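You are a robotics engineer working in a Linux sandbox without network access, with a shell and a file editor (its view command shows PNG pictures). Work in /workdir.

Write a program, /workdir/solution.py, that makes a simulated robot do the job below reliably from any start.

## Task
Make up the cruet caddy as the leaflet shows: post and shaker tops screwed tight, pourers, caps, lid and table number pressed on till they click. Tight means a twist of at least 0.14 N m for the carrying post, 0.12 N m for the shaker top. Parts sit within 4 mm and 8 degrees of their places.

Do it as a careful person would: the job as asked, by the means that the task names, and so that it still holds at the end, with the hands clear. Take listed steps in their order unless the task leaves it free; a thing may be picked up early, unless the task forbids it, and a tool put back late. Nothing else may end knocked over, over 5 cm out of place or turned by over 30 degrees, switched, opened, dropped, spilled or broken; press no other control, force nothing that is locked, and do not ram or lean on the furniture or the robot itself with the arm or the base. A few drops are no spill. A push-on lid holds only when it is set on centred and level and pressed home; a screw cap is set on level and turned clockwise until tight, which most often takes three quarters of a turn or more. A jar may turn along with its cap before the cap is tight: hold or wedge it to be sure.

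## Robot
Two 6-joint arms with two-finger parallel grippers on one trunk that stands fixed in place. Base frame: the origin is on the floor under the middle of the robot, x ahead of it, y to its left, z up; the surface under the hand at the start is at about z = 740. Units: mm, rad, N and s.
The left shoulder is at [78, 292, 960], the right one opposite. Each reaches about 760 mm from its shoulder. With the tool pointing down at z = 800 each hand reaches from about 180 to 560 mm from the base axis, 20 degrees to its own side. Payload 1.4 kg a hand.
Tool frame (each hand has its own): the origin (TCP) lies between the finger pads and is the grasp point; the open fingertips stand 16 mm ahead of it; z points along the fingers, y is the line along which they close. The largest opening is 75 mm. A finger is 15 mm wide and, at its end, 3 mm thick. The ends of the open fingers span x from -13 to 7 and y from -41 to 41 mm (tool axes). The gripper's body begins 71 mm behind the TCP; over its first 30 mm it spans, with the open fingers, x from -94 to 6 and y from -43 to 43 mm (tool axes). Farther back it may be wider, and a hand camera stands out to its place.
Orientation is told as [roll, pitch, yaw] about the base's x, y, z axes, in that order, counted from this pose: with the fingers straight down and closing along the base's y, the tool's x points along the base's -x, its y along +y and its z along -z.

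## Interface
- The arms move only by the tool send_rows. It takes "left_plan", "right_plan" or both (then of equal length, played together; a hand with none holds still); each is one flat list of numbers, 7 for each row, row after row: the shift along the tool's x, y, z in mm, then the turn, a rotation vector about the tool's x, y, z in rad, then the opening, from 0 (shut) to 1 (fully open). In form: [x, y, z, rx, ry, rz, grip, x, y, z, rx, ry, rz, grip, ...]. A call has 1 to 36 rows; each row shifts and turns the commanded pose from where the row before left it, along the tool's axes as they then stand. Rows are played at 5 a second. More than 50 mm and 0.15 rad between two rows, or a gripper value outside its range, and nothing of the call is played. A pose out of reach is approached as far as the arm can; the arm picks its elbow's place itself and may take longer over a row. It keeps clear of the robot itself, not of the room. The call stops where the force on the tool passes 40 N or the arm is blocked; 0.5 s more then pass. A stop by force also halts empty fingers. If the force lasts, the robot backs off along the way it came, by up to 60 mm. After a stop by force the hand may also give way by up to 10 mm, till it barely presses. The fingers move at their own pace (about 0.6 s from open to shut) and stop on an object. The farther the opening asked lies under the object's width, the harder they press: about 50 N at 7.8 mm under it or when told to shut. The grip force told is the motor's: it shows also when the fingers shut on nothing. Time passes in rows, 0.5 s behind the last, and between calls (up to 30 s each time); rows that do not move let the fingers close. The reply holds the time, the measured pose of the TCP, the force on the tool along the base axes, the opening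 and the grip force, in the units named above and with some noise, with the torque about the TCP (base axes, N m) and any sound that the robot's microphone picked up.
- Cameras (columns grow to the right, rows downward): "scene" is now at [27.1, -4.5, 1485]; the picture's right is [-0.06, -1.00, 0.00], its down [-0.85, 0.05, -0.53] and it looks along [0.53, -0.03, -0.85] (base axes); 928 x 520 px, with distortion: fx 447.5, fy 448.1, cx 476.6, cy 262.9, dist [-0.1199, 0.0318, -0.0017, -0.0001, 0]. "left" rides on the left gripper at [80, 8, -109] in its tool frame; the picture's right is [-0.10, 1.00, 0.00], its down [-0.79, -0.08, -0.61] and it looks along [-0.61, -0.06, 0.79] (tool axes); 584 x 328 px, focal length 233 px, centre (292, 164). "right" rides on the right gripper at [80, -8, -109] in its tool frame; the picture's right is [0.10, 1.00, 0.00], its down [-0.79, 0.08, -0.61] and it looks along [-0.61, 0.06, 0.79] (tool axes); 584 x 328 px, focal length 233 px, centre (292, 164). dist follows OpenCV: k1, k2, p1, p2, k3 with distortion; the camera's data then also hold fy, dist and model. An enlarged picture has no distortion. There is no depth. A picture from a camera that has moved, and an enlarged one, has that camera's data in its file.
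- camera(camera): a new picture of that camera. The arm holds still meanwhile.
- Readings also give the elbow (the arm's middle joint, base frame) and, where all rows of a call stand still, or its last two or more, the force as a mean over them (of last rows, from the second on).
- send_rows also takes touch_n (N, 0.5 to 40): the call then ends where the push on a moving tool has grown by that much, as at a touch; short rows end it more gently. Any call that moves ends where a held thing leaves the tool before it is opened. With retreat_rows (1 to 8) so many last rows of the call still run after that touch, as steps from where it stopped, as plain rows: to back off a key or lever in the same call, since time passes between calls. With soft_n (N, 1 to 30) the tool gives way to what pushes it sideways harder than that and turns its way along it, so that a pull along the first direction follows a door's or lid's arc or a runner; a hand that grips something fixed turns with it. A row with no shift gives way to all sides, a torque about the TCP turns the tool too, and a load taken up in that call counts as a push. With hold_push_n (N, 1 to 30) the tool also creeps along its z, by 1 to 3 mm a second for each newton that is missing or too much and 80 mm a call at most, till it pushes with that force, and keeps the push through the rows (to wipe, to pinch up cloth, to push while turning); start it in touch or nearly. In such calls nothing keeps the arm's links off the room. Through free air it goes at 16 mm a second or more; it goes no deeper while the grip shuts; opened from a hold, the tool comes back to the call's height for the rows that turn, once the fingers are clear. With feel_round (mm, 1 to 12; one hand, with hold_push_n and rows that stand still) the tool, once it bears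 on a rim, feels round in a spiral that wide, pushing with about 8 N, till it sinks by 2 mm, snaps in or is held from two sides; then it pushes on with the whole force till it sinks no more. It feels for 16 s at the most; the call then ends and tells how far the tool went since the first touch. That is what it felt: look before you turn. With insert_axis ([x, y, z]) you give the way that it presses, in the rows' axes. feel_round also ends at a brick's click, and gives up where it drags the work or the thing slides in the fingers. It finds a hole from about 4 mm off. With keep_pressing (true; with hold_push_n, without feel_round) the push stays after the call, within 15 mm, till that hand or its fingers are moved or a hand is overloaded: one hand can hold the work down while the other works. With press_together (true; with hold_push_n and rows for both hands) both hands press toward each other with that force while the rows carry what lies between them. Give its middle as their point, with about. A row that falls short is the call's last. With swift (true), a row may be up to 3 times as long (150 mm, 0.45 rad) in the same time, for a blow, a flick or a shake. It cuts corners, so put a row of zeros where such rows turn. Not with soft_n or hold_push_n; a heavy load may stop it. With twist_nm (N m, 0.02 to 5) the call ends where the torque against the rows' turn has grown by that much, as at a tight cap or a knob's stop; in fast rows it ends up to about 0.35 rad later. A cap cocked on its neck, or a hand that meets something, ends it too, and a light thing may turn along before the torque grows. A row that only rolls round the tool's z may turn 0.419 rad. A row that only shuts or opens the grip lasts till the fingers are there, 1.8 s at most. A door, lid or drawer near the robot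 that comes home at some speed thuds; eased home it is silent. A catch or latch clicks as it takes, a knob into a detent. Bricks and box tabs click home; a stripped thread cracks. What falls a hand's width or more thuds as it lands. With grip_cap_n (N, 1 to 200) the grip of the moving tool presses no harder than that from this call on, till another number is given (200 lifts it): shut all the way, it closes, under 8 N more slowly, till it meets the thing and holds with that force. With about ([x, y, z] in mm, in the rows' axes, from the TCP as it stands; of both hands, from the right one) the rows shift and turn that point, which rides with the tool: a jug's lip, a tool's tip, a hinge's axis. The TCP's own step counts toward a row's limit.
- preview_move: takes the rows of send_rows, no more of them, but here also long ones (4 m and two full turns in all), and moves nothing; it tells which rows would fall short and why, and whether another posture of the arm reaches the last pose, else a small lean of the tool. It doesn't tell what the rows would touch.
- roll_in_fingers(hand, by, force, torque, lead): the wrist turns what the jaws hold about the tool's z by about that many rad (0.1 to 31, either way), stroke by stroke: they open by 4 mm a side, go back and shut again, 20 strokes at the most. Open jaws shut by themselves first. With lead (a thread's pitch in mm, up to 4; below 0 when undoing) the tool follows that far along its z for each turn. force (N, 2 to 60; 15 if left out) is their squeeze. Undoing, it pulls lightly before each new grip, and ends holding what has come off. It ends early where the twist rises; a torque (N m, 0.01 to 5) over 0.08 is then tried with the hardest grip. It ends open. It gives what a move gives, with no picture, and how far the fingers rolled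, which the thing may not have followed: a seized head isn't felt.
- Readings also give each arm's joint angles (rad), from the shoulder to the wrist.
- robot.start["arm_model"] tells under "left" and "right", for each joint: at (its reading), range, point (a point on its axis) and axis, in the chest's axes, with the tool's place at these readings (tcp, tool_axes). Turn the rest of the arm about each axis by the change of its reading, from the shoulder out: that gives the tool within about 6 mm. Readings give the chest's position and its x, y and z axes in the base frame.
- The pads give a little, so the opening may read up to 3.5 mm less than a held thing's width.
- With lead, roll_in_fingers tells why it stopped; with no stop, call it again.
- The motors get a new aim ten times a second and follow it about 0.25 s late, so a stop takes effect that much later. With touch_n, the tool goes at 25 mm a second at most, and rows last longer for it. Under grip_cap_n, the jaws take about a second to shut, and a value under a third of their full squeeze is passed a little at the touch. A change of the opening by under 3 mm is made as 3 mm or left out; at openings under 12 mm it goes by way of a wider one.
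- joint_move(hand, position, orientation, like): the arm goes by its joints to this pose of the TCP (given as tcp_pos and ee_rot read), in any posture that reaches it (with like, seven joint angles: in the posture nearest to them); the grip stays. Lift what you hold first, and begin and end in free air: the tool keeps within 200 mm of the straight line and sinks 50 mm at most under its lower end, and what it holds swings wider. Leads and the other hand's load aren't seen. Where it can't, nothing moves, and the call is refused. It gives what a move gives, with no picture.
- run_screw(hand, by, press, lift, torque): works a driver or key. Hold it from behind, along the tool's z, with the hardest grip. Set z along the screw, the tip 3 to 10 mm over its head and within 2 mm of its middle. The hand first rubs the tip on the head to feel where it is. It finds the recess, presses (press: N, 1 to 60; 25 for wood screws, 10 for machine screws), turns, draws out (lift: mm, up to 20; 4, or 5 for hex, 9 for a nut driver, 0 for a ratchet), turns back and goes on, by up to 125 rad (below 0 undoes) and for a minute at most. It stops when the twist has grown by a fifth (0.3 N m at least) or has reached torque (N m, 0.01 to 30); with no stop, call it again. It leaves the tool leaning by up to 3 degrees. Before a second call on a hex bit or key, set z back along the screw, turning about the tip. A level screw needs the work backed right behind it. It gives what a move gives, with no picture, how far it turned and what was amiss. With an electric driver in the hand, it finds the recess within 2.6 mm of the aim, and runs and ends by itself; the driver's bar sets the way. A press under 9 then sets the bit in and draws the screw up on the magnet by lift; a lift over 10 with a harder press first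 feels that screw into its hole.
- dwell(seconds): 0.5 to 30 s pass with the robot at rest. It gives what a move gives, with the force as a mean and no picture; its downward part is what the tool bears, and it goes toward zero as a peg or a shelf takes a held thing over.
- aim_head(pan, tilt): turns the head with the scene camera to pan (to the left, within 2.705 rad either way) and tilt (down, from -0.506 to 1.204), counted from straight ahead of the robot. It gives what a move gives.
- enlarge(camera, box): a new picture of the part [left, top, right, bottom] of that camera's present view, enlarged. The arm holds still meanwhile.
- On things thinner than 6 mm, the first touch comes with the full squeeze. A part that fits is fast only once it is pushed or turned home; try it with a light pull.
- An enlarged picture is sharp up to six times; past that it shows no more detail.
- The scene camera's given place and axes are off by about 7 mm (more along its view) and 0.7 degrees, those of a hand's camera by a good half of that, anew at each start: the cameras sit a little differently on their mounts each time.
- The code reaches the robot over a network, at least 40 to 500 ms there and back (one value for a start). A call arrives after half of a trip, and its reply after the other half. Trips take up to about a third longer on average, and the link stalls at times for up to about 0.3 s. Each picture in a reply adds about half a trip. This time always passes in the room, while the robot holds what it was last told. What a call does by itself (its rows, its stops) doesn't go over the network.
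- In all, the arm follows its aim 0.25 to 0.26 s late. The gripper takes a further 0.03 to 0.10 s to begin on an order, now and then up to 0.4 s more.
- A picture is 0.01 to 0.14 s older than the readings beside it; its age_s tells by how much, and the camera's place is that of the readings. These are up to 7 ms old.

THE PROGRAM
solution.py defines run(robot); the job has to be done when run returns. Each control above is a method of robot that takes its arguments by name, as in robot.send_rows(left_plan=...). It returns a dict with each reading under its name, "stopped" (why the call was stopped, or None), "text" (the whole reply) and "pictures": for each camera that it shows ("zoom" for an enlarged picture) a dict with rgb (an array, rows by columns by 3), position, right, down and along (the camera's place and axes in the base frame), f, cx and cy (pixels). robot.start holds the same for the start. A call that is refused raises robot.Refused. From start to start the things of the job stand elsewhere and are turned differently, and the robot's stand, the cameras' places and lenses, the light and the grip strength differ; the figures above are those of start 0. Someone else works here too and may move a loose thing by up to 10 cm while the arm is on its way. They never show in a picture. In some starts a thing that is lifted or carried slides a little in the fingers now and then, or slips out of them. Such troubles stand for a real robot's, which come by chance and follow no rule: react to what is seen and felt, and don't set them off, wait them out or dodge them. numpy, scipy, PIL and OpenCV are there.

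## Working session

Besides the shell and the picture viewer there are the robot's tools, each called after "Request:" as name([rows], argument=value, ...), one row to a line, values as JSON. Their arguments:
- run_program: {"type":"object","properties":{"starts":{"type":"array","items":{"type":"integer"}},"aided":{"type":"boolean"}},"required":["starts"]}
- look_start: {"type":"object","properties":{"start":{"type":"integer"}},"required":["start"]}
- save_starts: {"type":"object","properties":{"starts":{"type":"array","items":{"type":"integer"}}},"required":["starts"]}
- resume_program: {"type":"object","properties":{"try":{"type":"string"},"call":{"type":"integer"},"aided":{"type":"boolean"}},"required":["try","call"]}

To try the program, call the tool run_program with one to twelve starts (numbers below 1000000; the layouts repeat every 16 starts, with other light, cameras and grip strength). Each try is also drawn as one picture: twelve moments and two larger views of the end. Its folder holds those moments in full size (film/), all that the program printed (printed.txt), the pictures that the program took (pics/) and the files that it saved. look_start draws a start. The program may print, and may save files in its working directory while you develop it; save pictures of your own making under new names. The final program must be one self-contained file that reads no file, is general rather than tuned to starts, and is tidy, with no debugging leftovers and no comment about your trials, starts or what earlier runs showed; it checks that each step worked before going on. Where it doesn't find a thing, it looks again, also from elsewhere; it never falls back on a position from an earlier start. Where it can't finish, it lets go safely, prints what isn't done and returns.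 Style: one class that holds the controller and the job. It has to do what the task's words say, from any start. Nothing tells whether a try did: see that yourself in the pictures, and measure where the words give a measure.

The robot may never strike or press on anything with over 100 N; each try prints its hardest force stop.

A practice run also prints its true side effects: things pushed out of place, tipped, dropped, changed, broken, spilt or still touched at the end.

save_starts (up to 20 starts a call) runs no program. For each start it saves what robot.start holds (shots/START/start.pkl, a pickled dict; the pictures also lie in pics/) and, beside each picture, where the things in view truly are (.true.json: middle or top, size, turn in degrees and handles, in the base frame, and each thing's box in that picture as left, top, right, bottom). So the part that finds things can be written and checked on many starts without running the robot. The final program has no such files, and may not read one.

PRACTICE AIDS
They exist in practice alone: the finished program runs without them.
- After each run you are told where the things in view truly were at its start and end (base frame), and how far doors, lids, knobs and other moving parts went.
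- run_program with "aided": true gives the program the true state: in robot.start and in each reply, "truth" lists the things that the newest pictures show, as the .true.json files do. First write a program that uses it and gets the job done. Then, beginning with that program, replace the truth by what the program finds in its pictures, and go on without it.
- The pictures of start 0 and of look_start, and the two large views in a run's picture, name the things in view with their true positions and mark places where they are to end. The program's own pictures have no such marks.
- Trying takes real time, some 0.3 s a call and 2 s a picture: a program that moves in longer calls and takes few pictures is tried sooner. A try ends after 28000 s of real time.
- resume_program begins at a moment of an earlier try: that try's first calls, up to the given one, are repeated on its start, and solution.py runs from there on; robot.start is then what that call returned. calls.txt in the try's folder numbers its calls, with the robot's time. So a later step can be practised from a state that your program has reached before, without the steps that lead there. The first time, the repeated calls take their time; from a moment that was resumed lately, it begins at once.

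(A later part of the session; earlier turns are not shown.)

```bash
cd /workdir; cat src/a_head.py src/b_shapes.py src/b_table.py; cat dev.py lab.py solution.py
```

```text
"""Makes up the cruet caddy in the order of its leaflet, with two soft arms and three cameras."""
from itertools import product
from types import SimpleNamespace as Record

import cv2
import numpy as np
from scipy.ndimage import gaussian_filter1d, maximum_filter
from scipy.sparse.csgraph import dijkstra
from scipy.spatial import ConvexHull
from scipy.spatial.transform import Rotation

# ---------------------------------------------------------------------------------------------
# Poses: 4 x 4 matrices, in mm and rad. Most functions also take stacks of them.
# ---------------------------------------------------------------------------------------------
TABLE = 740.0
X, Y, Z = np.eye(3)
DEG = np.pi / 180
DOWN = np.diag([-1.0, 1.0, -1.0, 1.0])


def unit(v):
    return v / np.maximum(np.linalg.norm(v, axis=-1, keepdims=True), 1e-9)


def shift(v):
    v = np.asarray(v, float)
    pose = np.broadcast_to(np.eye(4), v.shape[:-1] + (4, 4)).copy()
    pose[..., :3, 3] = v
    return pose


def turn(axis, angle=1.0):
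    v = np.asarray(axis, float) * np.asarray(angle, float)[..., None]
    pose = shift(np.zeros(v.shape))
    pose[..., :3, :3] = Rotation.from_rotvec(v.reshape(-1, 3)).as_matrix().reshape(v.shape + (3,))
    return pose


def inverse(pose):
    back = pose.copy()
    back[..., :3, :3] = np.swapaxes(pose[..., :3, :3], -1, -2)
    back[..., :3, 3] = -np.einsum("...ji,...j->...i", pose[..., :3, :3], pose[..., :3, 3])
    return back


def carry(pose, points):
    """Points of a pose's own frame, told in the outer frame."""
    points = np.asarray(points, float)
    moved = points @ np.swapaxes(pose[..., :3, :3], -1, -2)
    return moved + (pose[..., None, :3, 3] if points.ndim > 1 else pose[..., :3, 3])


def nudged(pose, step):
    """The pose shifted by step[:3] and turned about its own origin by step[3:], in outer axes."""
    moved = turn(step[..., 3:]) @ pose
    moved[..., :3, 3] = pose[..., :3, 3] + step[..., :3]
    return moved


def step_between(start, end):
    """The step for which nudged(start, step) is end."""
    spin = end[..., :3, :3] @ np.swapaxes(start[..., :3, :3], -1, -2)
    spin = Rotation.from_matrix(spin.reshape(-1, 3, 3)).as_rotvec().reshape(spin.shape[:-1])
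    return np.concatenate([end[..., :3, 3] - start[..., :3, 3], spin], -1)


def angle_between(a, b):
    return np.arccos(np.clip(np.sum(unit(a) * unit(b), -1), -1, 1))


def heading(v):
    return np.arctan2(v[..., 1], v[..., 0])


def wrapped(angle, period=2 * np.pi):
    return (angle + period / 2) % period - period / 2


def lever(start, end):
    """Maps a step of one pose to the step of another that is fixed to it."""
    matrix = np.eye(6)
    matrix[:3, 3:] = np.cross(np.eye(3), end[:3, 3] - start[:3, 3]).T
    return matrix


def in_axes(pose):
    """Maps a step told in a pose's own axes to the outer axes."""
    return np.kron(np.eye(2), pose[:3, :3])


def spread(shifts, turns, axes=np.eye(4)):
    """Covariance of a step, from its deviations in mm and degrees along the given axes."""
    sigma = np.concatenate([np.broadcast_to(shifts, 3), np.broadcast_to(turns, 3) * DEG])
    return in_axes(axes) @ np.diag(sigma ** 2) @ in_axes(axes).T


def changed(record, **fields):
    return Record(**{**vars(record), **fields})


# ---------------------------------------------------------------------------------------------
# The parts. Each has its origin in the middle of its underside and z up, as it stands at the end.
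# ---------------------------------------------------------------------------------------------
def box_corners(low, high):
    return np.array([(x, y, z) for x in (low[0], high[0]) for y in (low[1], high[1])
                     for z in (low[2], high[2])], float)


def box_lines(low, high):
    corners = box_corners(low, high)
    return [(corners[i], corners[i | bit]) for i in range(8) for bit in (1, 2, 4) if not i & bit]


def level_frame(x, y, z, length, width):
    lines = box_lines((x - length / 2, y - width / 2, z), (x + length / 2, y + width / 2, z + 1))
    return [(start, end) for start, end in lines if start[2] == end[2] == z]


def centred_box(length, width, height):
    return (-length / 2, -width / 2, 0), (length / 2, width / 2, height)


def make_shape(profile=(), creases=(), boxes=(), hulls=(), rings=(), lines=(), colour=None, spots=None):
    """A profile of (radius, height) turned about z, boxes and convex hulls, and the edges that show.

    Creases are circles round z, rings level circles elsewhere; spots are points that show the colour.
    """
    profile = np.array(profile, float).reshape(-1, 2)
    solids = [box_corners(*box) for box in boxes] + [np.array(hull, float) for hull in hulls]
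    rim = np.concatenate(solids + [np.c_[profile[:, :1] * way[:2], profile[:, 1]] for way in (X, -X, Y, -Y)])
    middle = (rim.min(0) + rim.max(0)) / 2
    circle = turn(Z, np.arange(16) * np.pi / 8)[:, :3, 0]
    drums = [np.concatenate([radius * circle + z * Z for radius, z in ends]) for ends in zip(profile, profile[1:])]
    return Record(
        cones=np.hstack([profile[:-1], profile[1:]]), boxes=np.array(boxes, float),
        hulls=[np.unique(ConvexHull(solid).equations.round(6), axis=0) for solid in solids],
        rings=[(0, 0, z, radius) for radius, z in creases] + list(rings),
        lines=[np.array(line, float) for line in lines], colour=colour, spots=spots, rim=rim, skin=solids + drums,
        middle=middle, radius=np.linalg.norm(rim - middle, axis=1).max(), height=rim[:, 2].max())


def turned_shape(profile, creases, colour, coloured, stripes=()):
    """A turned part; creases are indices of its profile, coloured is (radius, from, to)."""
    radius, low, high = coloured
    spots = [(radius * np.cos(2.4 * i), radius * np.sin(2.4 * i), z) for i, z in enumerate(np.linspace(low, high, 24))]
    stripes = [(np.max(profile, 0)[0] + 0.2, z) for z in stripes]
    return make_shape(profile, [profile[i] for i in creases] + stripes, colour=colour, spots=np.array(spots))


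def box_shape(size, colour, lines=(), coloured=None, **more):
    box = centred_box(*size)
    low, high = np.array(coloured or box, float)
    spots = low + (high - low) * (0.1 + 0.8 * (np.outer(np.arange(48) + 0.5, [1 / 48, 0.618, 0.755]) % 1))
    return make_shape(boxes=[box], lines=box_lines(*box) + list(lines), colour=colour, spots=spots, **more)


BLOCK_TOP = 30.0
CRUET = [(0, 0), (22.5, 0), (24.2, 2.3), (24.2, 66), (22.4, 75.4), (18.4, 82), (14.5, 88.4), (11.8, 95),
         (11.4, 108.3), (12.3, 109.3), (12.3, 111.1), (11.4, 112.1), (8, 112.1), (8, 90), (0, 90)]
CRUET_STRIPES = (34.1, 36.1, 56.3, 58.3)
SHAKER = [(0, 0), (16.5, 0), (18.05, 2.1), (18.05, 46), (17, 49.4), (13.6, 49.4), (13.6, 62.3), (11.4, 62.3),
          (11.4, 56), (0, 56)]
SHAKER_STRIPES = (24.2, 25.5, 42.7, 44)
SHAPES = {
    "block": box_shape((240, 164, BLOCK_TOP), "wood",
                       level_frame(-58.4, 61, BLOCK_TOP, 88, 24.6) + level_frame(57.6, 61, BLOCK_TOP, 92, 6),
                       rings=[(-75, 8, BLOCK_TOP, 25.6), (75, 8, BLOCK_TOP, 25.6), (-75, -54, BLOCK_TOP, 19.2),
                              (75, -54, BLOCK_TOP, 19.2), (0, -54, BLOCK_TOP, 17.2)]),
    "stand": box_shape((160, 80, 20), "white", level_frame(0, 0, 2, 160, 80),
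                       rings=[(-50, 0, 20, 8.15), (0, 0, 20, 8.15), (55, 0, 20, 13.7)]),
    "holder": box_shape((100, 44, 22), "wood"),
    "leaflet": box_shape((424, 4, 300), "white", coloured=((-210, -2, 0), (210, 2, 30))),
    "menu": box_shape((89.4, 3.6, 124.8), "red", [((-44.7, y, 99.7), (44.7, y, 99.7)) for y in (-1.8, 1.8)],
                      ((-44.7, -1.8, 100), (44.7, 1.8, 124.8))),
    "napkins": box_shape((84.4, 22, 85), "white"),
    "oil": turned_shape(CRUET, (2, 10, 12), "green", (14, 10, 80), CRUET_STRIPES),
    "vinegar": turned_shape(CRUET, (2, 10, 12), "red", (14, 10, 80), CRUET_STRIPES),
    "salt": turned_shape(SHAKER, (2, 6, 7), "white", (11, 5, 50), SHAKER_STRIPES),
    "pepper": turned_shape(SHAKER, (2, 6, 7), "black", (11, 5, 50), SHAKER_STRIPES),
    "pot": turned_shape([(0, 0), (14.5, 0), (16, 2.6), (16, 45), (13, 45), (13, 54), (10.9, 54), (10, 54), (10, 68),
                         (0, 68)], (2, 3, 5), "yellow", (10, 5, 38), (21.8, 23, 38.5, 39.8)),
    "lid": turned_shape([(0, 0), (16, 0), (16, 25.6), (15.1, 25.6), (15.1, 29), (8, 30.5), (0, 31)], (1, 2, 4),
                        "blue", (10, 5, 27)),
    "top": turned_shape([(0, 0), (17.45, 0), (17.45, 12.2), (15.95, 15.9), (8, 17.8), (1, 18.3), (0, 18.3)],
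                        (1, 2, 3, 5), "steel", (8, 14, 17)),
    "number": turned_shape([(0, 0), (16.1, 0), (16.1, 21.6), (13, 24.6), (0, 24.6)], (1, 2, 3), "white", (9, 15, 24)),
    "post": turned_shape([(0, 0), (12.5, 0), (12.5, 13), (6, 13.5), (6, 101), (7, 101), (13.95, 108), (13.95, 133),
                          (10.4, 137.7), (3.5, 137.7), (3.5, 148), (0, 148)], (1, 2, 6, 7, 10), "wood", (8, 112, 134)),
    "pourer": turned_shape([(0, 0), (6.5, 0), (7.5, 1), (7.5, 10.5), (11.5, 10.5), (11.5, 20.2), (10.2, 21.4),
                            (4.4, 21.4), (3.05, 31.2), (2.75, 50.5), (0, 50.5)], (2, 4, 5, 9), "wood", (4, 1, 9)),
    "cap": turned_shape([(0, 0), (7.15, 0), (7.15, 16), (5, 18), (0, 18)], (1, 2, 3), "black", (4, 3, 15)),
}

# Brightness, redness and blueness against the table, as logarithms of ratios, and their tolerances.
COLOURS = {
    "wood": ((-0.35, 0.21, -0.29), (0.35, 0.08, 0.1)), "green": ((-0.62, -0.4, -0.58), (0.35, 0.15, 0.2)),
    "red": ((-0.75, 0.87, 0.1), (0.45, 0.25, 0.13)), "white": ((0.25, -0.02, 0.07), (0.18, 0.06, 0.07)),
    "black": ((-1.03, 0, 0.1), (0.3, 0.08, 0.1)), "yellow": ((-0.45, 0.2, -1.1), (0.3, 0.1, 0.35)),
    "steel": ((-0.2, 0, 0.03), (0.2, 0.05, 0.06)), "blue": ((-0.5, -0.48, 0.71), (0.35, 0.2, 0.25)),
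}

# Where a part is gripped: its width there, how far behind the fingertips, and at which heights.
GRIPS = {
    "oil": (48, 14, (60, 50)), "vinegar": (48, 14, (60, 50)), "salt": (36, 10, (39, 34)), "pepper": (36, 10, (39, 34)),
    "pot": (32, 10, (37, 33)), "lid": (32, 10, (18, 22)), "top": (35, 7, (9.5, 12)), "number": (32, 9, (13, 16)),
    "post": (28, 13, (123,)), "pourer": (23, 7, (16,)), "cap": (14, 7, (9,)),
    "menu": (4, 14, (108, 90)), "napkins": (22, 14, (70, 58)),
}


# The leaflet's steps, and for each part: what it sits on, where, and how deep it goes in. The heights
# of the screwed parts are those before screwing.
STEPS = (("post",), ("number",), ("menu", "napkins"), ("oil", "vinegar"), ("pourer 1", "pourer 2"), ("cap 1", "cap 2"),
         ("salt", "pot", "pepper"), ("top 1", "top 2"), ("lid",))
SEATS = {
    "post": ("block", (0, 8, 34), 8), "number": ("post", (0, 0, 136.6), 11.4),
    "menu": ("block", (57.6, 61, 12), 18), "napkins": ("block", (-58.4, 61, 12), 18),
    "oil": ("block", (-75, 8, 12), 18), "vinegar": ("block", (75, 8, 12), 18),
    "pourer 1": ("oil", (0, 0, 100.5), 11.5), "pourer 2": ("vinegar", (0, 0, 100.5), 11.5),
    "cap 1": ("pourer 1", (0, 0, 40), 10.5), "cap 2": ("pourer 2", (0, 0, 40), 10.5),
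    "salt": ("block", (-75, -54, 12), 18), "pot": ("block", (0, -54, 12), 18), "pepper": ("block", (75, -54, 12), 18),
    "top 1": ("salt", (0, 0, 56), 6.3), "top 2": ("pepper", (0, 0, 56), 6.3), "lid": ("pot", (0, 0, 45), 23),
}
# Screwed parts: the thread's pitch and length.
THREADS = {"post": (1.0, 4.0), "top": (3.0, 6.0)}
# Pressed parts: the push that the grip can give them, and the height and opening for a push with the fingertips.
PRESSES = {"number": (20, 24.6, 0), "pourer": (16, 21.4, 13), "cap": (8, 18, 0), "lid": (20, 31, 0)}
# What stands at a fixed place on another thing at first.
PARTNERS = {"post": ("stand", (55, 0, 4)), "holder": ("menu", (0, 0, -4))}
# Where a part is tried, along the camera's line of sight and across it, till it goes in.
PECKS = (0, 0), (0, 0), (1.6, 0), (-1.6, 0), (0, 1.3), (0, -1.3), (3, 0), (-3, 0)


import pickle,sys,time,glob
src=''.join(open(f).read() for f in sorted(glob.glob('/workdir/src/[a-y]_*.py')))
exec(compile(src,'src','exec'))
np.set_printoptions(legacy="1.25",precision=2,suppress=True,linewidth=170)
import lib
def mkview(p):
    T=np.eye(4); T[:3,:3]=Rotation.from_matrix(np.array([p['right'],p['down'],p['along']]).T).as_matrix(); T[:3,3]=p['position']
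    return Record(rgb=p['rgb'].astype(np.float32),pose=T,f=p['f'],centre=np.array([p['cx'],p['cy']]),size=np.array(p['rgb'].shape[1::-1]),faint=4.0,levels={})
def tcp(st,h):
    p,R=lib.pose(st,h); T=np.eye(4); T[:3,:3]=R; T[:3,3]=p; return T
def draw(view,things,blockers=(),s=1,crop=None,gamma=1):
    im=cv2.resize((255*(view.rgb/255)**gamma).astype(np.uint8)[...,::-1],None,fx=s,fy=s,interpolation=cv2.INTER_CUBIC).copy(); P=[]
    for t in things:
        _,px,n=contour(view,t,[*things,*blockers],spacing=5); P.append(px)
        for u in px: cv2.circle(im,tuple(int(round(x*16)) for x in u*s-0.5),14,(255,0,255),-1,cv2.LINE_AA,4)
    if crop:
        c=project(view,carry(things[0].pose,things[0].shape.middle))[0]*s
        im=cv2.getRectSubPix(im,crop,(float(c[0]),float(c[1])))
    return im
def grid(ims,cols,f='tmp/a.png'):
    ims=list(ims); ims+=[ims[0]*0]*(-len(ims)%cols)
    cv2.imwrite(f,np.vstack([np.hstack(ims[i:i+cols]) for i in range(0,len(ims),cols)]))
from lay import *
import os,functools,traceback,builtins
def quiet(x): return np.array2string(np.asarray(x,float),precision=1,suppress_small=True,separator=' ',max_line_width=200).replace('  ',' ').replace('[ ','[')
def tilt(T): return round(np.degrees(np.arccos(np.clip(-T[2,2],-1,1))))
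class Lab(CruetCaddy):
    """logs to log.txt (lines starting with '.' are fits), states to st/N.pkl, checkpoints to ck/NAME.pkl"""
    def __init__(s,robot):
        super().__init__(robot); s.ncall=0; s.begin(robot)
    def begin(s,robot):
        s.robot=robot; s.last=robot.start; s.t0=time.time(); os.makedirs('st',exist_ok=True); os.makedirs('ck',exist_ok=True); open('log.txt','w')
    def log(s,*a):
        with open('log.txt','a') as f: print(*a,file=f)
    def call(s,control,**k):
        r=super().call(control,**k); s.last={**s.last,**r}; s.ncall+=1
        if r.get('stopped') and 'amount asked' not in r['stopped']: s.log(f'  #{s.ncall} STOP',r['stopped'][:150])
        if r.get('heard'): s.log(f'  #{s.ncall} heard',r['heard'])
        return r
    def state(s): return {k:v for k,v in s.__dict__.items() if k not in('robot','last','t0')}
    def picture(s,camera,points=None,most=6.0):
        v=super().picture(camera,points,most)
        if not os.environ.get('MOCK'):
            d=s.state(); d.update(view=changed(v,rgb=cv2.imencode('.jpg',v.rgb.astype(np.uint8),[1,97,cv2.IMWRITE_JPEG_SAMPLING_FACTOR,0x111111])[1],levels={}),truth=s.last.get('truth'),doubt=s.doubt.astype(np.float32),
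                cameras={c:changed(x,rgb=None,levels={}) for c,x in s.cameras.items()}); pickle.dump(d,open(f'st/{s.ncall}.pkl','wb'))
        return v
    def overview(s,*a):
        v=super().overview(*a); d=s.state(); d.update(view=changed(v,rgb=cv2.imencode('.jpg',v.rgb.astype(np.uint8),[1,97,cv2.IMWRITE_JPEG_SAMPLING_FACTOR,0x111111])[1],levels={}),truth=s.last.get('truth'),cameras={c:changed(x,rgb=None,levels={}) for c,x in s.cameras.items()})
        pickle.dump(d,open(f'st/{s.ncall}.pkl','wb')); return v
    def accept(s,view,f):
        d=step_between(s.thing_pose(f),f.pose); s.log(f'. #{s.ncall} {view.camera[0]} {f.name}: n{f.seen} sup {f.support:.2f} sur {f.surprise:.0f} size {getattr(f,"size","-")} d{quiet(d*[1,1,1,57,57,57])}'); super().accept(view,f)
    def locate(s,view,thing,sizes=(0,3,12)):
        p=thing.pose; r=super().locate(view,thing,sizes); d=way_length(p,thing.pose)
        if r is False: f=s.sight(view,thing); s.log(f'  #{s.ncall} {view.camera[0]} NOT SEEN {thing.name}',f and f'n{f.seen} sup {f.support:.2f} sur {f.surprise:.0f}')
        elif r is None: s.log(f'. #{s.ncall} {view.camera[0]} hidden {thing.name}')
        elif d>20: s.log(f'  #{s.ncall} {view.camera[0]} MOVED {thing.name}',quiet(step_between(p,thing.pose)*[1,1,1,57,57,57]))
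        return r
    def weigh_ends(s,view,t): a=t.lead; p=t.pose; super().weigh_ends(view,t); s.log(f'. #{s.ncall} {view.camera[0]} lead {t.name} {a:.2f}->{t.lead:.2f}','FLIP'*bool(p[:3,2]@t.pose[:3,2]<0))
    def tru(s,name):
        if name not in s.things: return ''
        t=s.things[name]; m=carry(t.pose,t.shape.height/2*Z)
        C=[x for x in s.last.get('truth') or [] if KIND.get(x['name'])==t.kind]
        if not C: return ''
        x=min(C,key=lambda x:np.linalg.norm(m-x['centre'])); return f"true-est{quiet(x['centre']-m)} tilt {x['tilt']}"
    def rel(s,t): o=inverse(s.seat_pose(t.name,s.things))@t.pose; return f'off{quiet(o[:3,3])} {np.degrees(np.arccos(min(o[2,2],1))):.0f}deg'
    def scan(s,view,spots,cell):
        a=s.missing(); super().scan(view,spots,cell); s.log(f'  #{s.ncall} scan {view.camera}: found',[n for n in a if n in s.things] if len(a)<12 else 'most','missing',s.missing())
    def best_move(s,name,scene):
        m=super().best_move(name,scene)
        if scene is s.things: s.log(f'  #{s.ncall} move {name} cost {m.cost:.1f}',m.cost<np.inf and f"{m.hand} {'final' if m.final else 'stop '+quiet(m.goal[:2,3])}",'' if m.cost==np.inf or m.pick is None else f'from{quiet(scene[name].pose[:2,3])} tilt {tilt(scene[name].pose@m.pick)}')
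        return m
    def grip(s,h,t):
        try: super().grip(h,t)
        finally: t.name in SEATS and s.is_seated(t.name) and s.has_hold(h,t) or s.log(f'  #{s.ncall} grip w{s.arms[h].width}')
    def lower(s,h,target,point,steered):
        r=super().lower(h,target,point,steered); t=s.arms[h].held; s.log(f'  #{s.ncall} lowered left {r:.1f} F{s.last[h+"_force"]}',s.rel(t) if t and steered else '',f'tilt {tilt(s.tool(h))}'); return r
    def bear(s,h,rest,point,force):
        r=super().bear(h,rest,point,force); s.peak=max(getattr(s,'peak',0),r[h+'_force'][2]); return r
    def press(s,h,point,most):
        s.peak=0; a=s.tool(h); super().press(h,point,most); s.log(f'  #{s.ncall} pressed {most}: peak {s.peak} went{quiet(carry(s.tool(h),point)-carry(a,point))}')
    def twist(s,t,arc,end,force,torque,pace):
        r=super().twist(t,arc,end,force,torque,pace); s.log(f'  #{s.ncall} twist {torque} f{np.linalg.norm(force):.0f} to {np.degrees(s.seats[t.name].turned):.0f}','TIGHT'*r,f'M{s.last[arc.hand+"_torque"][2]} F{s.last[arc.hand+"_force"]}'); return r
    def best_arc(s,t):
        a=super().best_arc(t); s.log(f'  #{s.ncall} arc {a.hand} {np.degrees(a.start-a.end):.0f}deg tilt {tilt(a.grasp)}'); return a
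    def inspect(s,t):
        try: super().inspect(t)
        finally: s.log(f'  #{s.ncall} inspected',s.rel(t),s.tru(t.name))
    def recover(s): e=sys.exc_info()[1]; s.log(f'  #{s.ncall} RECOVER',e); super().recover()
    def mount(s,name):
        if not os.environ.get('MOCK'): s.call('dwell',seconds=.5); pickle.dump(s.state(),open(f'ck/{name}.pkl','wb'))
        s.log(f'== {name} #{s.ncall} clock {s.last["clock"]:.0f} real {time.time()-s.t0:.0f}'); super().mount(name); s.seats[name].done or s.log('  FAILED',name)
    @classmethod
    def resume(cls,robot,run,name):
        s=object.__new__(cls); s.__dict__.update(pickle.load(open(rundir(run)+f'/ck/{name}.pkl','rb'))); s.begin(robot); s.survey=lambda:None; s.state=lambda:{k:v for k,v in Lab.state(s).items() if k not in('survey','state','mount')}
        m=s.mount; s.mount=lambda n: s.seats[n].done or m(n); return s
def rundir(run):
    a,*b=run.split('_'); return glob.glob(f'/workdir/runs/{a}_start{b[0] if b else "*"}')[0]
def load(run,n):
    d=pickle.load(open(rundir(run)+f'/st/{n}.pkl','rb')); s=object.__new__(CruetCaddy); s.__dict__.update(d); s.doubt=s.doubt.astype(float); v=s.view; v.rgb=cv2.imdecode(v.rgb,1).astype(np.float32); return s,v
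def over(i):
    d=pickle.load(open(glob.glob(f'/workdir/runs/*_start{i}/over.pkl')[-1],'rb')); v=d['view']; v.rgb=v.rgb.astype(np.float32); v.levels={}
    s=object.__new__(CruetCaddy); from mock import Mock; s.__init__(Mock(i%16)); s.arms=d['arms']; s.cameras['scene']=d['cam']
    T=truth(i%16); T.update({n:t for n,t in from_truth(d['truth'] or []).items() if ' ' not in n or n not in T}); return s,v,T
import sys; sys.path.insert(0,'/workdir')
from lab import *
def run(robot):
    s=Lab(robot)
    try: s.make_up()
    finally: s.log(f'END #{s.ncall} clock {s.last["clock"]} real {time.time()-s.t0:.0f}')
```

```bash
cd /workdir; cat src/c_vision.py
```

```text
# ---------------------------------------------------------------------------------------------
# Seeing: the outline of a known shape is laid over a picture and moved till it meets the edges.
# ---------------------------------------------------------------------------------------------
def camera_pose(picture):
    pose = shift(picture["position"])
    pose[:3, :3] = Rotation.from_matrix(np.transpose([picture[axis] for axis in ("right", "down", "along")])).as_matrix()
    return pose


def plain_view(camera, picture):
    """A picture's lens and its place as given; the pose is the place as far as it is known."""
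    rgb = picture["rgb"].astype(np.float32)
    return Record(camera=camera, rgb=rgb, size=np.array(rgb.shape[1::-1]), f=picture["f"], levels={},
                  centre=np.array([picture["cx"], picture["cy"]]), bulge=np.array(picture.get("dist", (0, 0)))[:2],
                  given=camera_pose(picture), pose=camera_pose(picture),
                  faint=2.0 + 0.6 * np.median(np.abs(rgb[2:] - rgb[:-2]).mean(-1)))


def raw_pixels(view, points):
    """Where points lie in a camera's whole view, with its distortion, or else on its border."""
    flat = np.clip((project(view, points)[0] - view.centre) / view.f, -1.5, 1.5)
    squares = np.sum(flat ** 2, -1, keepdims=True)
    return np.clip(flat * (1 + view.bulge[0] * squares + view.bulge[1] * squares ** 2) * view.f + view.centre, 0, view.size)


def box_round(view, points, most):
    """The part of a camera's whole view that shows the points, enlarged so many times at most."""
    pixels = raw_pixels(view, points)
    size = view.size * np.clip(np.max((np.ptp(pixels, axis=0) + 8) / view.size), 1 / most, 1)
    low = np.clip((pixels.min(0) + pixels.max(0) - size) / 2, 0, view.size - size)
    return np.r_[low, np.minimum(low + size, view.size)].tolist()


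def lens_matrix(view):
    """Maps a direction in the base frame to its pixel, counted as OpenCV does."""
    return np.array([[view.f, 0, view.centre[0] - 0.5], [0, view.f, view.centre[1] - 0.5], Z]) @ view.given[:3, :3].T


def pieced(tiles, whole, points, zoom):
    """One view of the points, made of enlarged tiles of a camera's whole view."""
    pixels = project(whole, points)[0] * zoom
    size = np.ptp(pixels, axis=0).astype(int)
    view = changed(whole, f=whole.f * zoom, centre=whole.centre * zoom - pixels.min(0), size=size, levels={},
                   faint=np.median([tile.faint for tile in tiles]))
    total = np.zeros((size[1], size[0], 4), np.float32)
    for tile in tiles:
        weight = np.outer(*[np.minimum(np.arange(count), np.arange(count)[::-1]) + 0.01 for count in tile.size[::-1]])
        layers = np.dstack([tile.rgb * weight[..., None], weight]).astype(np.float32)
        total += cv2.warpPerspective(layers, lens_matrix(view) @ np.linalg.inv(lens_matrix(tile)), tuple(size.tolist()))
    view.rgb = total[..., :3] / np.maximum(total[..., 3:], 1e-6)
    return view


def project(view, points):
    """Pixels and depths of points in a view, whose pose has the axes right, down and along."""
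    local = carry(inverse(view.pose), points)
    depth = np.maximum(local[..., 2], 1.0)
    return local[..., :2] / depth[..., None] * view.f + view.centre, depth


def in_frame(view, pixels, border=3):
    return np.all((pixels >= border) & (pixels < view.size - 1 - border), -1)


def on_level(view, pixels, height):
    """Where the rays through these pixels meet a level plane."""
    flat = (np.asarray(pixels, float) - view.centre) / view.f
    rays = np.concatenate([flat, np.ones(flat.shape[:-1] + (1,))], -1) @ view.pose[:3, :3].T
    length = (height - view.pose[2, 3]) / np.minimum(rays[..., 2:], -1e-3)
    return view.pose[:3, 3] + rays * length


def outline(shape, eye, pitch):
    """Points on a shape's creases and limbs as seen from eye, and their directions."""
    points, tangents = [], []
    for x, y, z, radius in shape.rings:
        angle = np.linspace(0, 2 * np.pi, max(8, int(2 * np.pi * radius / pitch)), endpoint=False)
        radial = np.stack([np.cos(angle), np.sin(angle), 0 * angle], -1)
        points.append([x, y, z] + radius * radial)
        tangents.append(np.cross(Z, radial))
    lines = list(shape.lines)
    for r0, z0, r1, z1 in shape.cones[shape.cones[:, 3] > shape.cones[:, 1]]:
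        cosine = (r0 + (r1 - r0) / (z1 - z0) * (eye[2] - z0)) / max(np.hypot(*eye[:2]), 1e-6)
        if abs(cosine) < 1:
            for angle in heading(eye) + np.arccos(cosine) * np.array([-1, 1]):
                radial = np.array([np.cos(angle), np.sin(angle), 0])
                lines.append((r0 * radial + z0 * Z, r1 * radial + z1 * Z))
    for start, end in lines:
        count = max(1, int(np.linalg.norm(end - start) / pitch))
        points.append(start + np.outer((np.arange(count) + 0.5) / count, end - start))
        tangents.append(np.tile(unit(end - start), (count, 1)))
    return np.concatenate(points), np.concatenate(tangents)


def hidden_by(thing, points, eye, grow=0.0):
    """Which points the thing, made larger by grow, hides from the eye."""
    if hasattr(thing, "balls"):
        ways, offsets = unit(eye - points), thing.balls[:, :3] - points[:, None]
        along = np.clip(np.einsum("pbi,pi->pb", offsets, ways), 0, np.linalg.norm(eye - points, axis=1)[:, None])
        return np.any(np.linalg.norm(offsets - along[..., None] * ways[:, None], axis=-1) < thing.balls[:, 3] + grow, 1)
    to_local = inverse(thing.pose)
    start = carry(to_local, points)
    way = unit(carry(to_local, eye) - start)
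    hidden = np.zeros(len(points), bool)
    along = np.sum((thing.shape.middle - start) * way, -1)
    miss = np.linalg.norm(start + way * np.maximum(along, 0)[:, None] - thing.shape.middle, axis=-1)
    near = miss < thing.shape.radius + grow
    if not near.any():
        return hidden
    start, way, hit = start[near], way[near], np.zeros(near.sum(), bool)
    with np.errstate(divide="ignore", invalid="ignore"):
        for planes in thing.shape.hulls:
            rate = way @ planes[:, :3].T
            depth = -(start @ planes[:, :3].T + planes[:, 3] + 0.3 - grow) / rate
            enter = np.where(rate < 0, depth, 0).max(-1)
            leave = np.where(rate >= 0, depth, 1e9).min(-1)
            hit |= leave > np.maximum(enter, 0)
        if len(thing.shape.cones):
            r0, z0, r1, z1 = thing.shape.cones.T
            (x, y, z), (dx, dy, dz) = start.T[..., None], way.T[..., None]
            slope = (r1 - r0) / np.where(z1 == z0, 1, z1 - z0)
            radius = r0 + slope * (z - z0) + np.sign(z1 - z0) * (grow - 0.2)
            a = dx ** 2 + dy ** 2 - (slope * dz) ** 2
            b = x * dx + y * dy - radius * slope * dz
            root = np.sqrt(b ** 2 - a * (x ** 2 + y ** 2 - radius ** 2))
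            for t in ((-b - root) / a, (-b + root) / a):
                hit |= ((t > 0.7) & ((z + t * dz - z0) * (z + t * dz - z1) < 0)).any(-1)
            t = (z0 - z) / dz
            radius = np.hypot(x + t * dx, y + t * dy)
            hit |= ((z1 == z0) & (t > 0.7) & ((radius - r0) * (radius - r1) < 0)).any(-1)
    hidden[near] = hit
    return hidden


def in_sight(view, points, blockers):
    pixels, depth = project(view, points)
    seen = in_frame(view, pixels) & (depth > 20)
    for thing in blockers:
        if seen.any():
            seen[seen] = ~hidden_by(thing, points[seen], view.pose[:3, 3], 1.5)
    return seen


def contour(view, thing, blockers=(), spacing=4.0):
    """The visible outline of a thing: points in its own frame, their pixels and pixel normals."""
    eye = view.pose[:3, 3]
    distance = np.linalg.norm(carry(thing.pose, thing.shape.middle) - eye)
    pitch = max(spacing * distance / view.f, thing.shape.radius / 40)
    local, tangents = outline(thing.shape, carry(inverse(thing.pose), eye), pitch)
    points = carry(thing.pose, local)
    seen = in_sight(view, points, [other for other in blockers if other.name != thing.name])
    seen[seen] = ~hidden_by(thing, points[seen], eye)
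    pixels = project(view, points[seen])[0]
    along = unit(project(view, carry(thing.pose, (local + 0.1 * tangents)[seen]))[0] - pixels)
    return local[seen], pixels, along[:, ::-1] * [1, -1]


def edges_across(view, pixels, normals, reach):
    """Offsets and strengths (0 to 1) of the clearest edges along each normal."""
    offsets = np.arange(-reach - 3, reach + 3.1, 0.5)
    profile = 0
    for side in (-2.4, -1.2, 0, 1.2, 2.4):
        line = pixels + side * normals[:, ::-1] * [1, -1]
        grid = (line[:, None] + offsets[:, None] * normals[:, None] - 0.5).astype(np.float32)
        profile = profile + cv2.remap(view.rgb, grid, None, cv2.INTER_LINEAR, borderMode=cv2.BORDER_REPLICATE) / 5
    slope = np.linalg.norm(2 * gaussian_filter1d(profile, 1.6, axis=1, order=1), axis=-1)[:, 5:-5]
    left, middle, right = slope[:, :-2], slope[:, 1:-1], slope[:, 2:]
    peaks = np.where((middle > left) & (middle >= right), middle, 0)
    place = offsets[6:-6] + 0.25 * (right - left) / np.maximum(2 * middle - left - right, 1e-6)
    best = np.argsort(-peaks, axis=1)[:, :5]
    strength = np.take_along_axis(peaks, best, 1) ** 2
    return np.take_along_axis(place, best, 1), strength / (strength + view.faint ** 2)


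def pixel_slopes(view, thing, points, directions):
    """How far the points' pixels move along the directions, for each part of a step of the thing."""
    pixels, depth = project(view, points)
    sideways = np.sum(directions * (pixels - view.centre), -1, keepdims=True) / view.f
    across = np.hstack([directions, -sideways]) @ view.pose[:3, :3].T * (view.f / depth)[:, None]
    return np.hstack([across, np.cross(points - thing.pose[:3, 3], across)])


def fit(view, thing, blockers, guess, reach):
    """Moves a thing from a guessed pose, within its spread, till its outline meets the edges.

    The copy that comes back tells how much of the outline was in sight (seen) and found (support),
    how unlikely the move is (surprise), and the picture's information and pull at that pose.
    """
    moved = changed(thing, pose=guess, support=0.0, surprise=0.0)
    for span in (reach, max(reach / 2, 3), 3):
        local, pixels, normals = contour(view, moved, blockers)
        moved.seen = len(local)
        if moved.seen < 8:
            return changed(moved, support=0.0)
        offsets, strengths = edges_across(view, pixels, normals, np.ceil(span))
        targets = offsets + np.sum(pixels * normals, -1)[:, None]
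        for width in np.geomspace(span * 0.7, max(span * 0.25, 0.9), 4):
            points = carry(moved.pose, local)
            pixels, depth = project(view, points)
            misses = targets - np.sum(pixels * normals, -1)[:, None]
            votes = strengths * np.exp(-0.5 * (misses / width) ** 2)
            total = votes.sum(-1)
            miss = np.sum(votes * misses, -1) / (total + 1e-9)
            weight = total / (total + 0.3) / (width ** 2 + (0.4 * view.f / depth) ** 2)
            slopes = pixel_slopes(view, moved, points, normals)
            moved.information = slopes.T @ (slopes * weight[:, None])
            wish = slopes.T @ (weight * miss) + moved.information @ step_between(thing.pose, moved.pose)
            moved.pull = np.linalg.solve(np.eye(6) + moved.information @ thing.spread, wish)
            moved.pose = nudged(thing.pose, thing.spread @ moved.pull)
    slack = np.hypot(1.0, 0.2 * view.f / depth)[:, None]
    moved.support = float((strengths * np.exp(-0.5 * (misses / slack) ** 2)).max(-1).mean())
    moved.surprise = float(moved.pull @ thing.spread @ moved.pull)
    return moved


def shape_doubt(view, thing):
    """How far off a fit may be because the shape is not exact: mostly along the line of sight."""
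    middle = shift(carry(thing.pose, thing.shape.middle))
    ray, radius = middle[:3, 3] - view.pose[:3, 3], thing.shape.radius
    doubt = spread(0.15, 0.15 / radius / DEG)
    doubt[:3, :3] += np.outer(ray, ray) * (0.15 / radius) ** 2
    return lever(middle, thing.pose) @ doubt @ lever(middle, thing.pose).T


def shrunk(view, factor):
    """The view at a smaller size, with maps of how clear an edge is for eight directions of its normal."""
    if factor not in view.levels:
        small = cv2.resize(view.rgb, None, fx=1 / factor, fy=1 / factor, interpolation=cv2.INTER_AREA)
        smooth = cv2.GaussianBlur(small, (0, 0), 0.9)
        gx, gy = cv2.Sobel(smooth, -1, 1, 0) / 8, cv2.Sobel(smooth, -1, 0, 1) / 8
        xx, xy, yy = (cv2.GaussianBlur(part.sum(-1), (0, 0), 0.8) for part in (gx * gx, gx * gy, gy * gy))
        maps = [np.maximum(((xx - yy) * np.cos(angle) + 2 * xy * np.sin(angle)) / (xx + yy + view.faint ** 2), 0)
                for angle in np.arange(8) * np.pi / 4]
        view.levels[factor] = changed(
            view, rgb=small, f=view.f / factor, centre=view.centre / factor, size=np.array(small.shape[1::-1]),
            edges=[cv2.GaussianBlur((aligned ** 2).astype(np.float32), (0, 0), 0.8) for aligned in maps])
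    return view.levels[factor]


def mean_over(maps, layers, pixels, reach):
    """Mean of the maps' values at the pixels, for each shift of them up to reach."""
    total = np.zeros((2 * reach + 1, 2 * reach + 1), np.float32)
    for layer, (u, v) in zip(layers, pixels.astype(int)):
        top, left = max(v - reach, 0), max(u - reach, 0)
        part = maps[layer][top:max(v + reach + 1, 0), left:max(u + reach + 1, 0)]
        row, column = top - v + reach, left - u + reach
        total[row:row + part.shape[0], column:column + part.shape[1]] += part
    return total / max(len(pixels), 1)


def edge_scores(view, pixels, normals, reach):
    return mean_over(view.edges, np.round(heading(normals) * 8 / np.pi).astype(int) % 8, pixels, reach)


def guesses(view, thing, blockers):
    """Likely poses of a thing within its spread, and how many pixels off they may still be."""
    local, pixels, normals = contour(view, thing, blockers)
    if len(local) < 8:
        return [], 0
    points = carry(thing.pose, local)
    slopes = pixel_slopes(view, thing, points, normals)
    if np.mean(np.sum(slopes @ thing.spread * slopes, -1)) < 1.5 ** 2:
        return [thing.pose], 5
    sliding = pixel_slopes(view, thing, np.tile(points.mean(0), (2, 1)), np.eye(2))
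    firmness = np.linalg.inv(sliding @ thing.spread @ sliding.T + 0.01 * np.eye(2))
    gain = thing.spread @ sliding.T @ firmness
    sizes, ways = np.linalg.eigh(thing.spread - gain @ sliding @ thing.spread)
    ways = ways * np.sqrt(np.maximum(sizes, 0))
    _, sizes, mixes = np.linalg.svd(slopes @ ways / np.sqrt(len(local)), full_matrices=False)
    factor = int(np.clip(min(max(sizes[0] / 3, view.f / project(view, points[0])[1] / 1.5), pixels.std(0).max() / 9), 1, 4))
    small = shrunk(view, factor)
    reach = int(min(3.5 / np.sqrt(np.linalg.eigvalsh(firmness)[0]) / factor + 2, 150))
    shifts = factor * np.stack(np.meshgrid(*[np.arange(-reach, reach + 1)] * 2), -1)
    counts = np.minimum(np.round(1.1 * sizes[:3] / factor), (6, 2, 1)).astype(int)
    found = []
    for amounts in product(*[np.linspace(-2.5, 2.5, 2 * count + 1) if count else [0] for count in counts]):
        if np.dot(amounts, amounts) < 9:
            pose = nudged(thing.pose, ways @ mixes[:3].T @ amounts)
            _, pixels, normals = contour(small, changed(thing, pose=pose), blockers, 3.0)
            score = edge_scores(small, pixels, normals, reach)
            score -= 0.006 * (np.sum(shifts @ firmness * shifts, -1) + np.dot(amounts, amounts))
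            peaks = np.where(score == maximum_filter(score, 7), score, -1).ravel()
            found += [(peaks[i], nudged(pose, gain @ shifts.reshape(-1, 2)[i])) for i in np.argsort(-peaks)[:3]]
    found.sort(key=lambda candidate: -candidate[0])
    return [pose for score, pose in found[:4] if score > 0.7 * found[0][0]], 3 + 3 * factor


def find(view, thing, blockers):
    """The best fit of a thing in a view, or None where it is out of sight."""
    poses, reach = guesses(view, thing, blockers)
    fits = [fit(view, thing, blockers, pose, reach) for pose in poses]
    return max(fits, key=lambda found: found.support - 0.004 * found.surprise, default=None)


def resting(kind, lying=False):
    """How a thing rests on the table, with its middle over the origin."""
    shape = SHAPES[kind]
    if lying:
        return shift((TABLE + shape.rim[:, 0].max()) * Z) @ turn(Y, np.pi / 2) @ shift(-shape.middle)
    return shift((TABLE + 4 * (kind in ("menu", "post"))) * Z) @ turn(X, -0.49 * (kind == "leaflet"))


def sunflower(count, inner, outer):
    """Points spread evenly over a level ring."""
    turns = np.arange(count)
    radii = np.sqrt(np.linspace(inner ** 2, outer ** 2, count))
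    return radii[:, None] * np.stack([np.cos(2.4 * turns), np.sin(2.4 * turns), 0 * turns], -1)


def tones(rgb):
    """Brightness, redness and blueness, as logarithms."""
    return np.log(rgb + 6.0) @ np.array([[1 / 3, 1, 0], [1 / 3, -1, -1], [1 / 3, 0, 1]])


def tones_at(view, points, blockers):
    u, v = project(view, points[in_sight(view, points, blockers)])[0].astype(int).T
    return tones(np.mean([view.rgb[v + down, u + right] for down in (-1, 0) for right in (-1, 0)], axis=0))


def table_tone(view, spot, radius, blockers):
    """The table's tone round a spot, or None where too little of the table shows there."""
    seen = tones_at(view, sunflower(120, radius, radius + 110) + [*spot[:2], TABLE], blockers)
    seen = seen[np.abs(seen[:, 1:] - view.table[1:]).max(1) < 0.045]
    return np.median(seen, axis=0) if len(seen) > 15 else None


def colour_miss(view, thing, blockers):
    """How far a thing's colour, taken against the table round it, is from what it should be; 1 is usual."""
    others = [other for other in blockers if other.name != thing.name]
    seen = tones_at(view, carry(thing.pose, thing.shape.spots), others)
    table = table_tone(view, thing.pose[:3, 3], thing.shape.radius, [*others, thing])
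    usual, tolerance = COLOURS[thing.shape.colour]
    return np.inf if table is None or len(seen) < 4 else np.abs((np.median(seen, axis=0) - table - usual) / tolerance).max()


def bare_share(view, thing, blockers):
    """How much of the ground round a thing, or before the leaflet, has the table's colour."""
    if thing.kind == "leaflet":
        middles = carry(thing.pose, np.outer(np.linspace(-190, 190, 8), X)) - 14 * unit(thing.pose[:3, 1] * [1, 1, 0])
    else:
        middles = carry(thing.pose, thing.shape.middle) + SPINS[::4, :3, 0] * (thing.shape.radius + 10)
    patches = [tones_at(view, [*middle[:2], TABLE] + sunflower(16, 0, 9), [*blockers, thing]) for middle in middles]
    bare = [np.all(np.abs(np.median(patch, axis=0) - view.table) < (0.9, 0.04, 0.04)) for patch in patches if len(patch) > 5]
    return np.mean(bare) if bare else 1.0


def likeness(view, found, blockers):
    """How well a fit stands for a thing on the table: by its edges, its colour and what is round it."""
    shown = found.seen / len(contour(changed(view, centre=view.centre + 5000, size=view.size + 10000), found)[0])
    colour = np.clip(colour_miss(view, found, blockers) - 0.8, 0, 5) * (0.03 if found.kind in ("pourer", "leaflet") else 0.15)
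    return (found.support - 0.003 * found.surprise - 0.3 * max(0.7 - shown, 0) - colour
            - 0.5 * max(0.7 - bare_share(view, found, blockers), 0))


def table_grid(pitch):
    return np.array([(x, y, TABLE) for x in range(230, 831, pitch) for y in range(-650, 651, pitch)], float)


def unexplained(view, factor, known):
    """The edge maps and tones of a view at a smaller size, without what the known things account for."""
    small = shrunk(view, factor)
    free = np.ones(small.rgb.shape[:2], np.float32)
    for thing in known:
        for part in thing.shape.skin:
            pixels, depth = project(small, carry(thing.pose, part))
            if depth.min() > 20:
                hull = cv2.convexHull(pixels.round().astype(np.int32))
                cv2.fillConvexPoly(free, hull, 0)
                cv2.polylines(free, [hull], True, 0, 2)
    return changed(small, edges=[edges * free for edges in small.edges], free=free)


def candidates(view, thing, spots, cell, blockers):
    """Places round the spots where a resting thing, turned any way, meets edges and its colour; the best first."""
    round_about = is_turned(thing) and abs(thing.pose[2, 2]) > 0.99
    spins = NO_SPIN if round_about else SPINS if thing.kind != "leaflet" else turn(Z, np.arange(-120, -59, 5) * DEG)
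    usual, tolerance = COLOURS[thing.shape.colour]
    levels, found = {}, []
    for spot in spots:
        table = table_tone(view, spot, 0, blockers)
        if table is None or thing.kind == "leaflet" and spot[0] < 600:
            continue
        scale = view.f / np.linalg.norm(spot - view.pose[:3, 3])
        factor = int(2 ** np.clip(np.round(np.log2(scale * thing.shape.radius / 20)), 0, 3))
        if factor not in levels:
            levels[factor] = unexplained(view, factor, [other for other in blockers if hasattr(other, "shape")])
        small, reach = levels[factor], int(0.6 * cell * scale / factor) + 1
        anchor, span = project(small, spot)[0], reach + 3 * thing.shape.radius * scale / factor
        low, high = (np.clip(anchor + way * span, 0, small.size).astype(int) for way in (-1, 1))
        crop = np.s_[low[1]:high[1], low[0]:high[0]]
        tint = small.free[crop] / (1 + np.sum(((tones(small.rgb[crop]) - table - usual) / tolerance) ** 4, -1) / 3)
        for spin in spins:
            pose = shift(spot - TABLE * Z) @ spin @ thing.pose
            _, pixels, normals = contour(small, changed(thing, pose=pose), (), 2.5)
            score, count = edge_scores(small, pixels, normals, reach), len(pixels)
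            if score.max() < 0.03 and spin[0, 0] == 1:
                break
            pixels = project(small, carry(pose, thing.shape.spots[::2]))[0] - low
            score *= (0.4 + mean_over([tint], np.zeros(len(pixels), int), pixels, reach)) * min(count / 20, 1)
            peaks = np.where(score == maximum_filter(score, 9), score, 0)
            for index in np.argpartition(-peaks.ravel(), 2)[:1 + round_about]:
                offset = np.array(np.unravel_index(index, score.shape)[::-1]) - reach
                found.append((peaks.flat[index], shift(on_level(small, anchor + offset, TABLE) - spot) @ pose))
    chosen = []
    for _, pose in sorted(found, key=lambda candidate: -candidate[0])[:200]:
        if len(chosen) < 8 and all(way_length(pose, other) > 12 + 28 * (not round_about) for other in chosen):
            chosen.append(pose)
    return chosen
```

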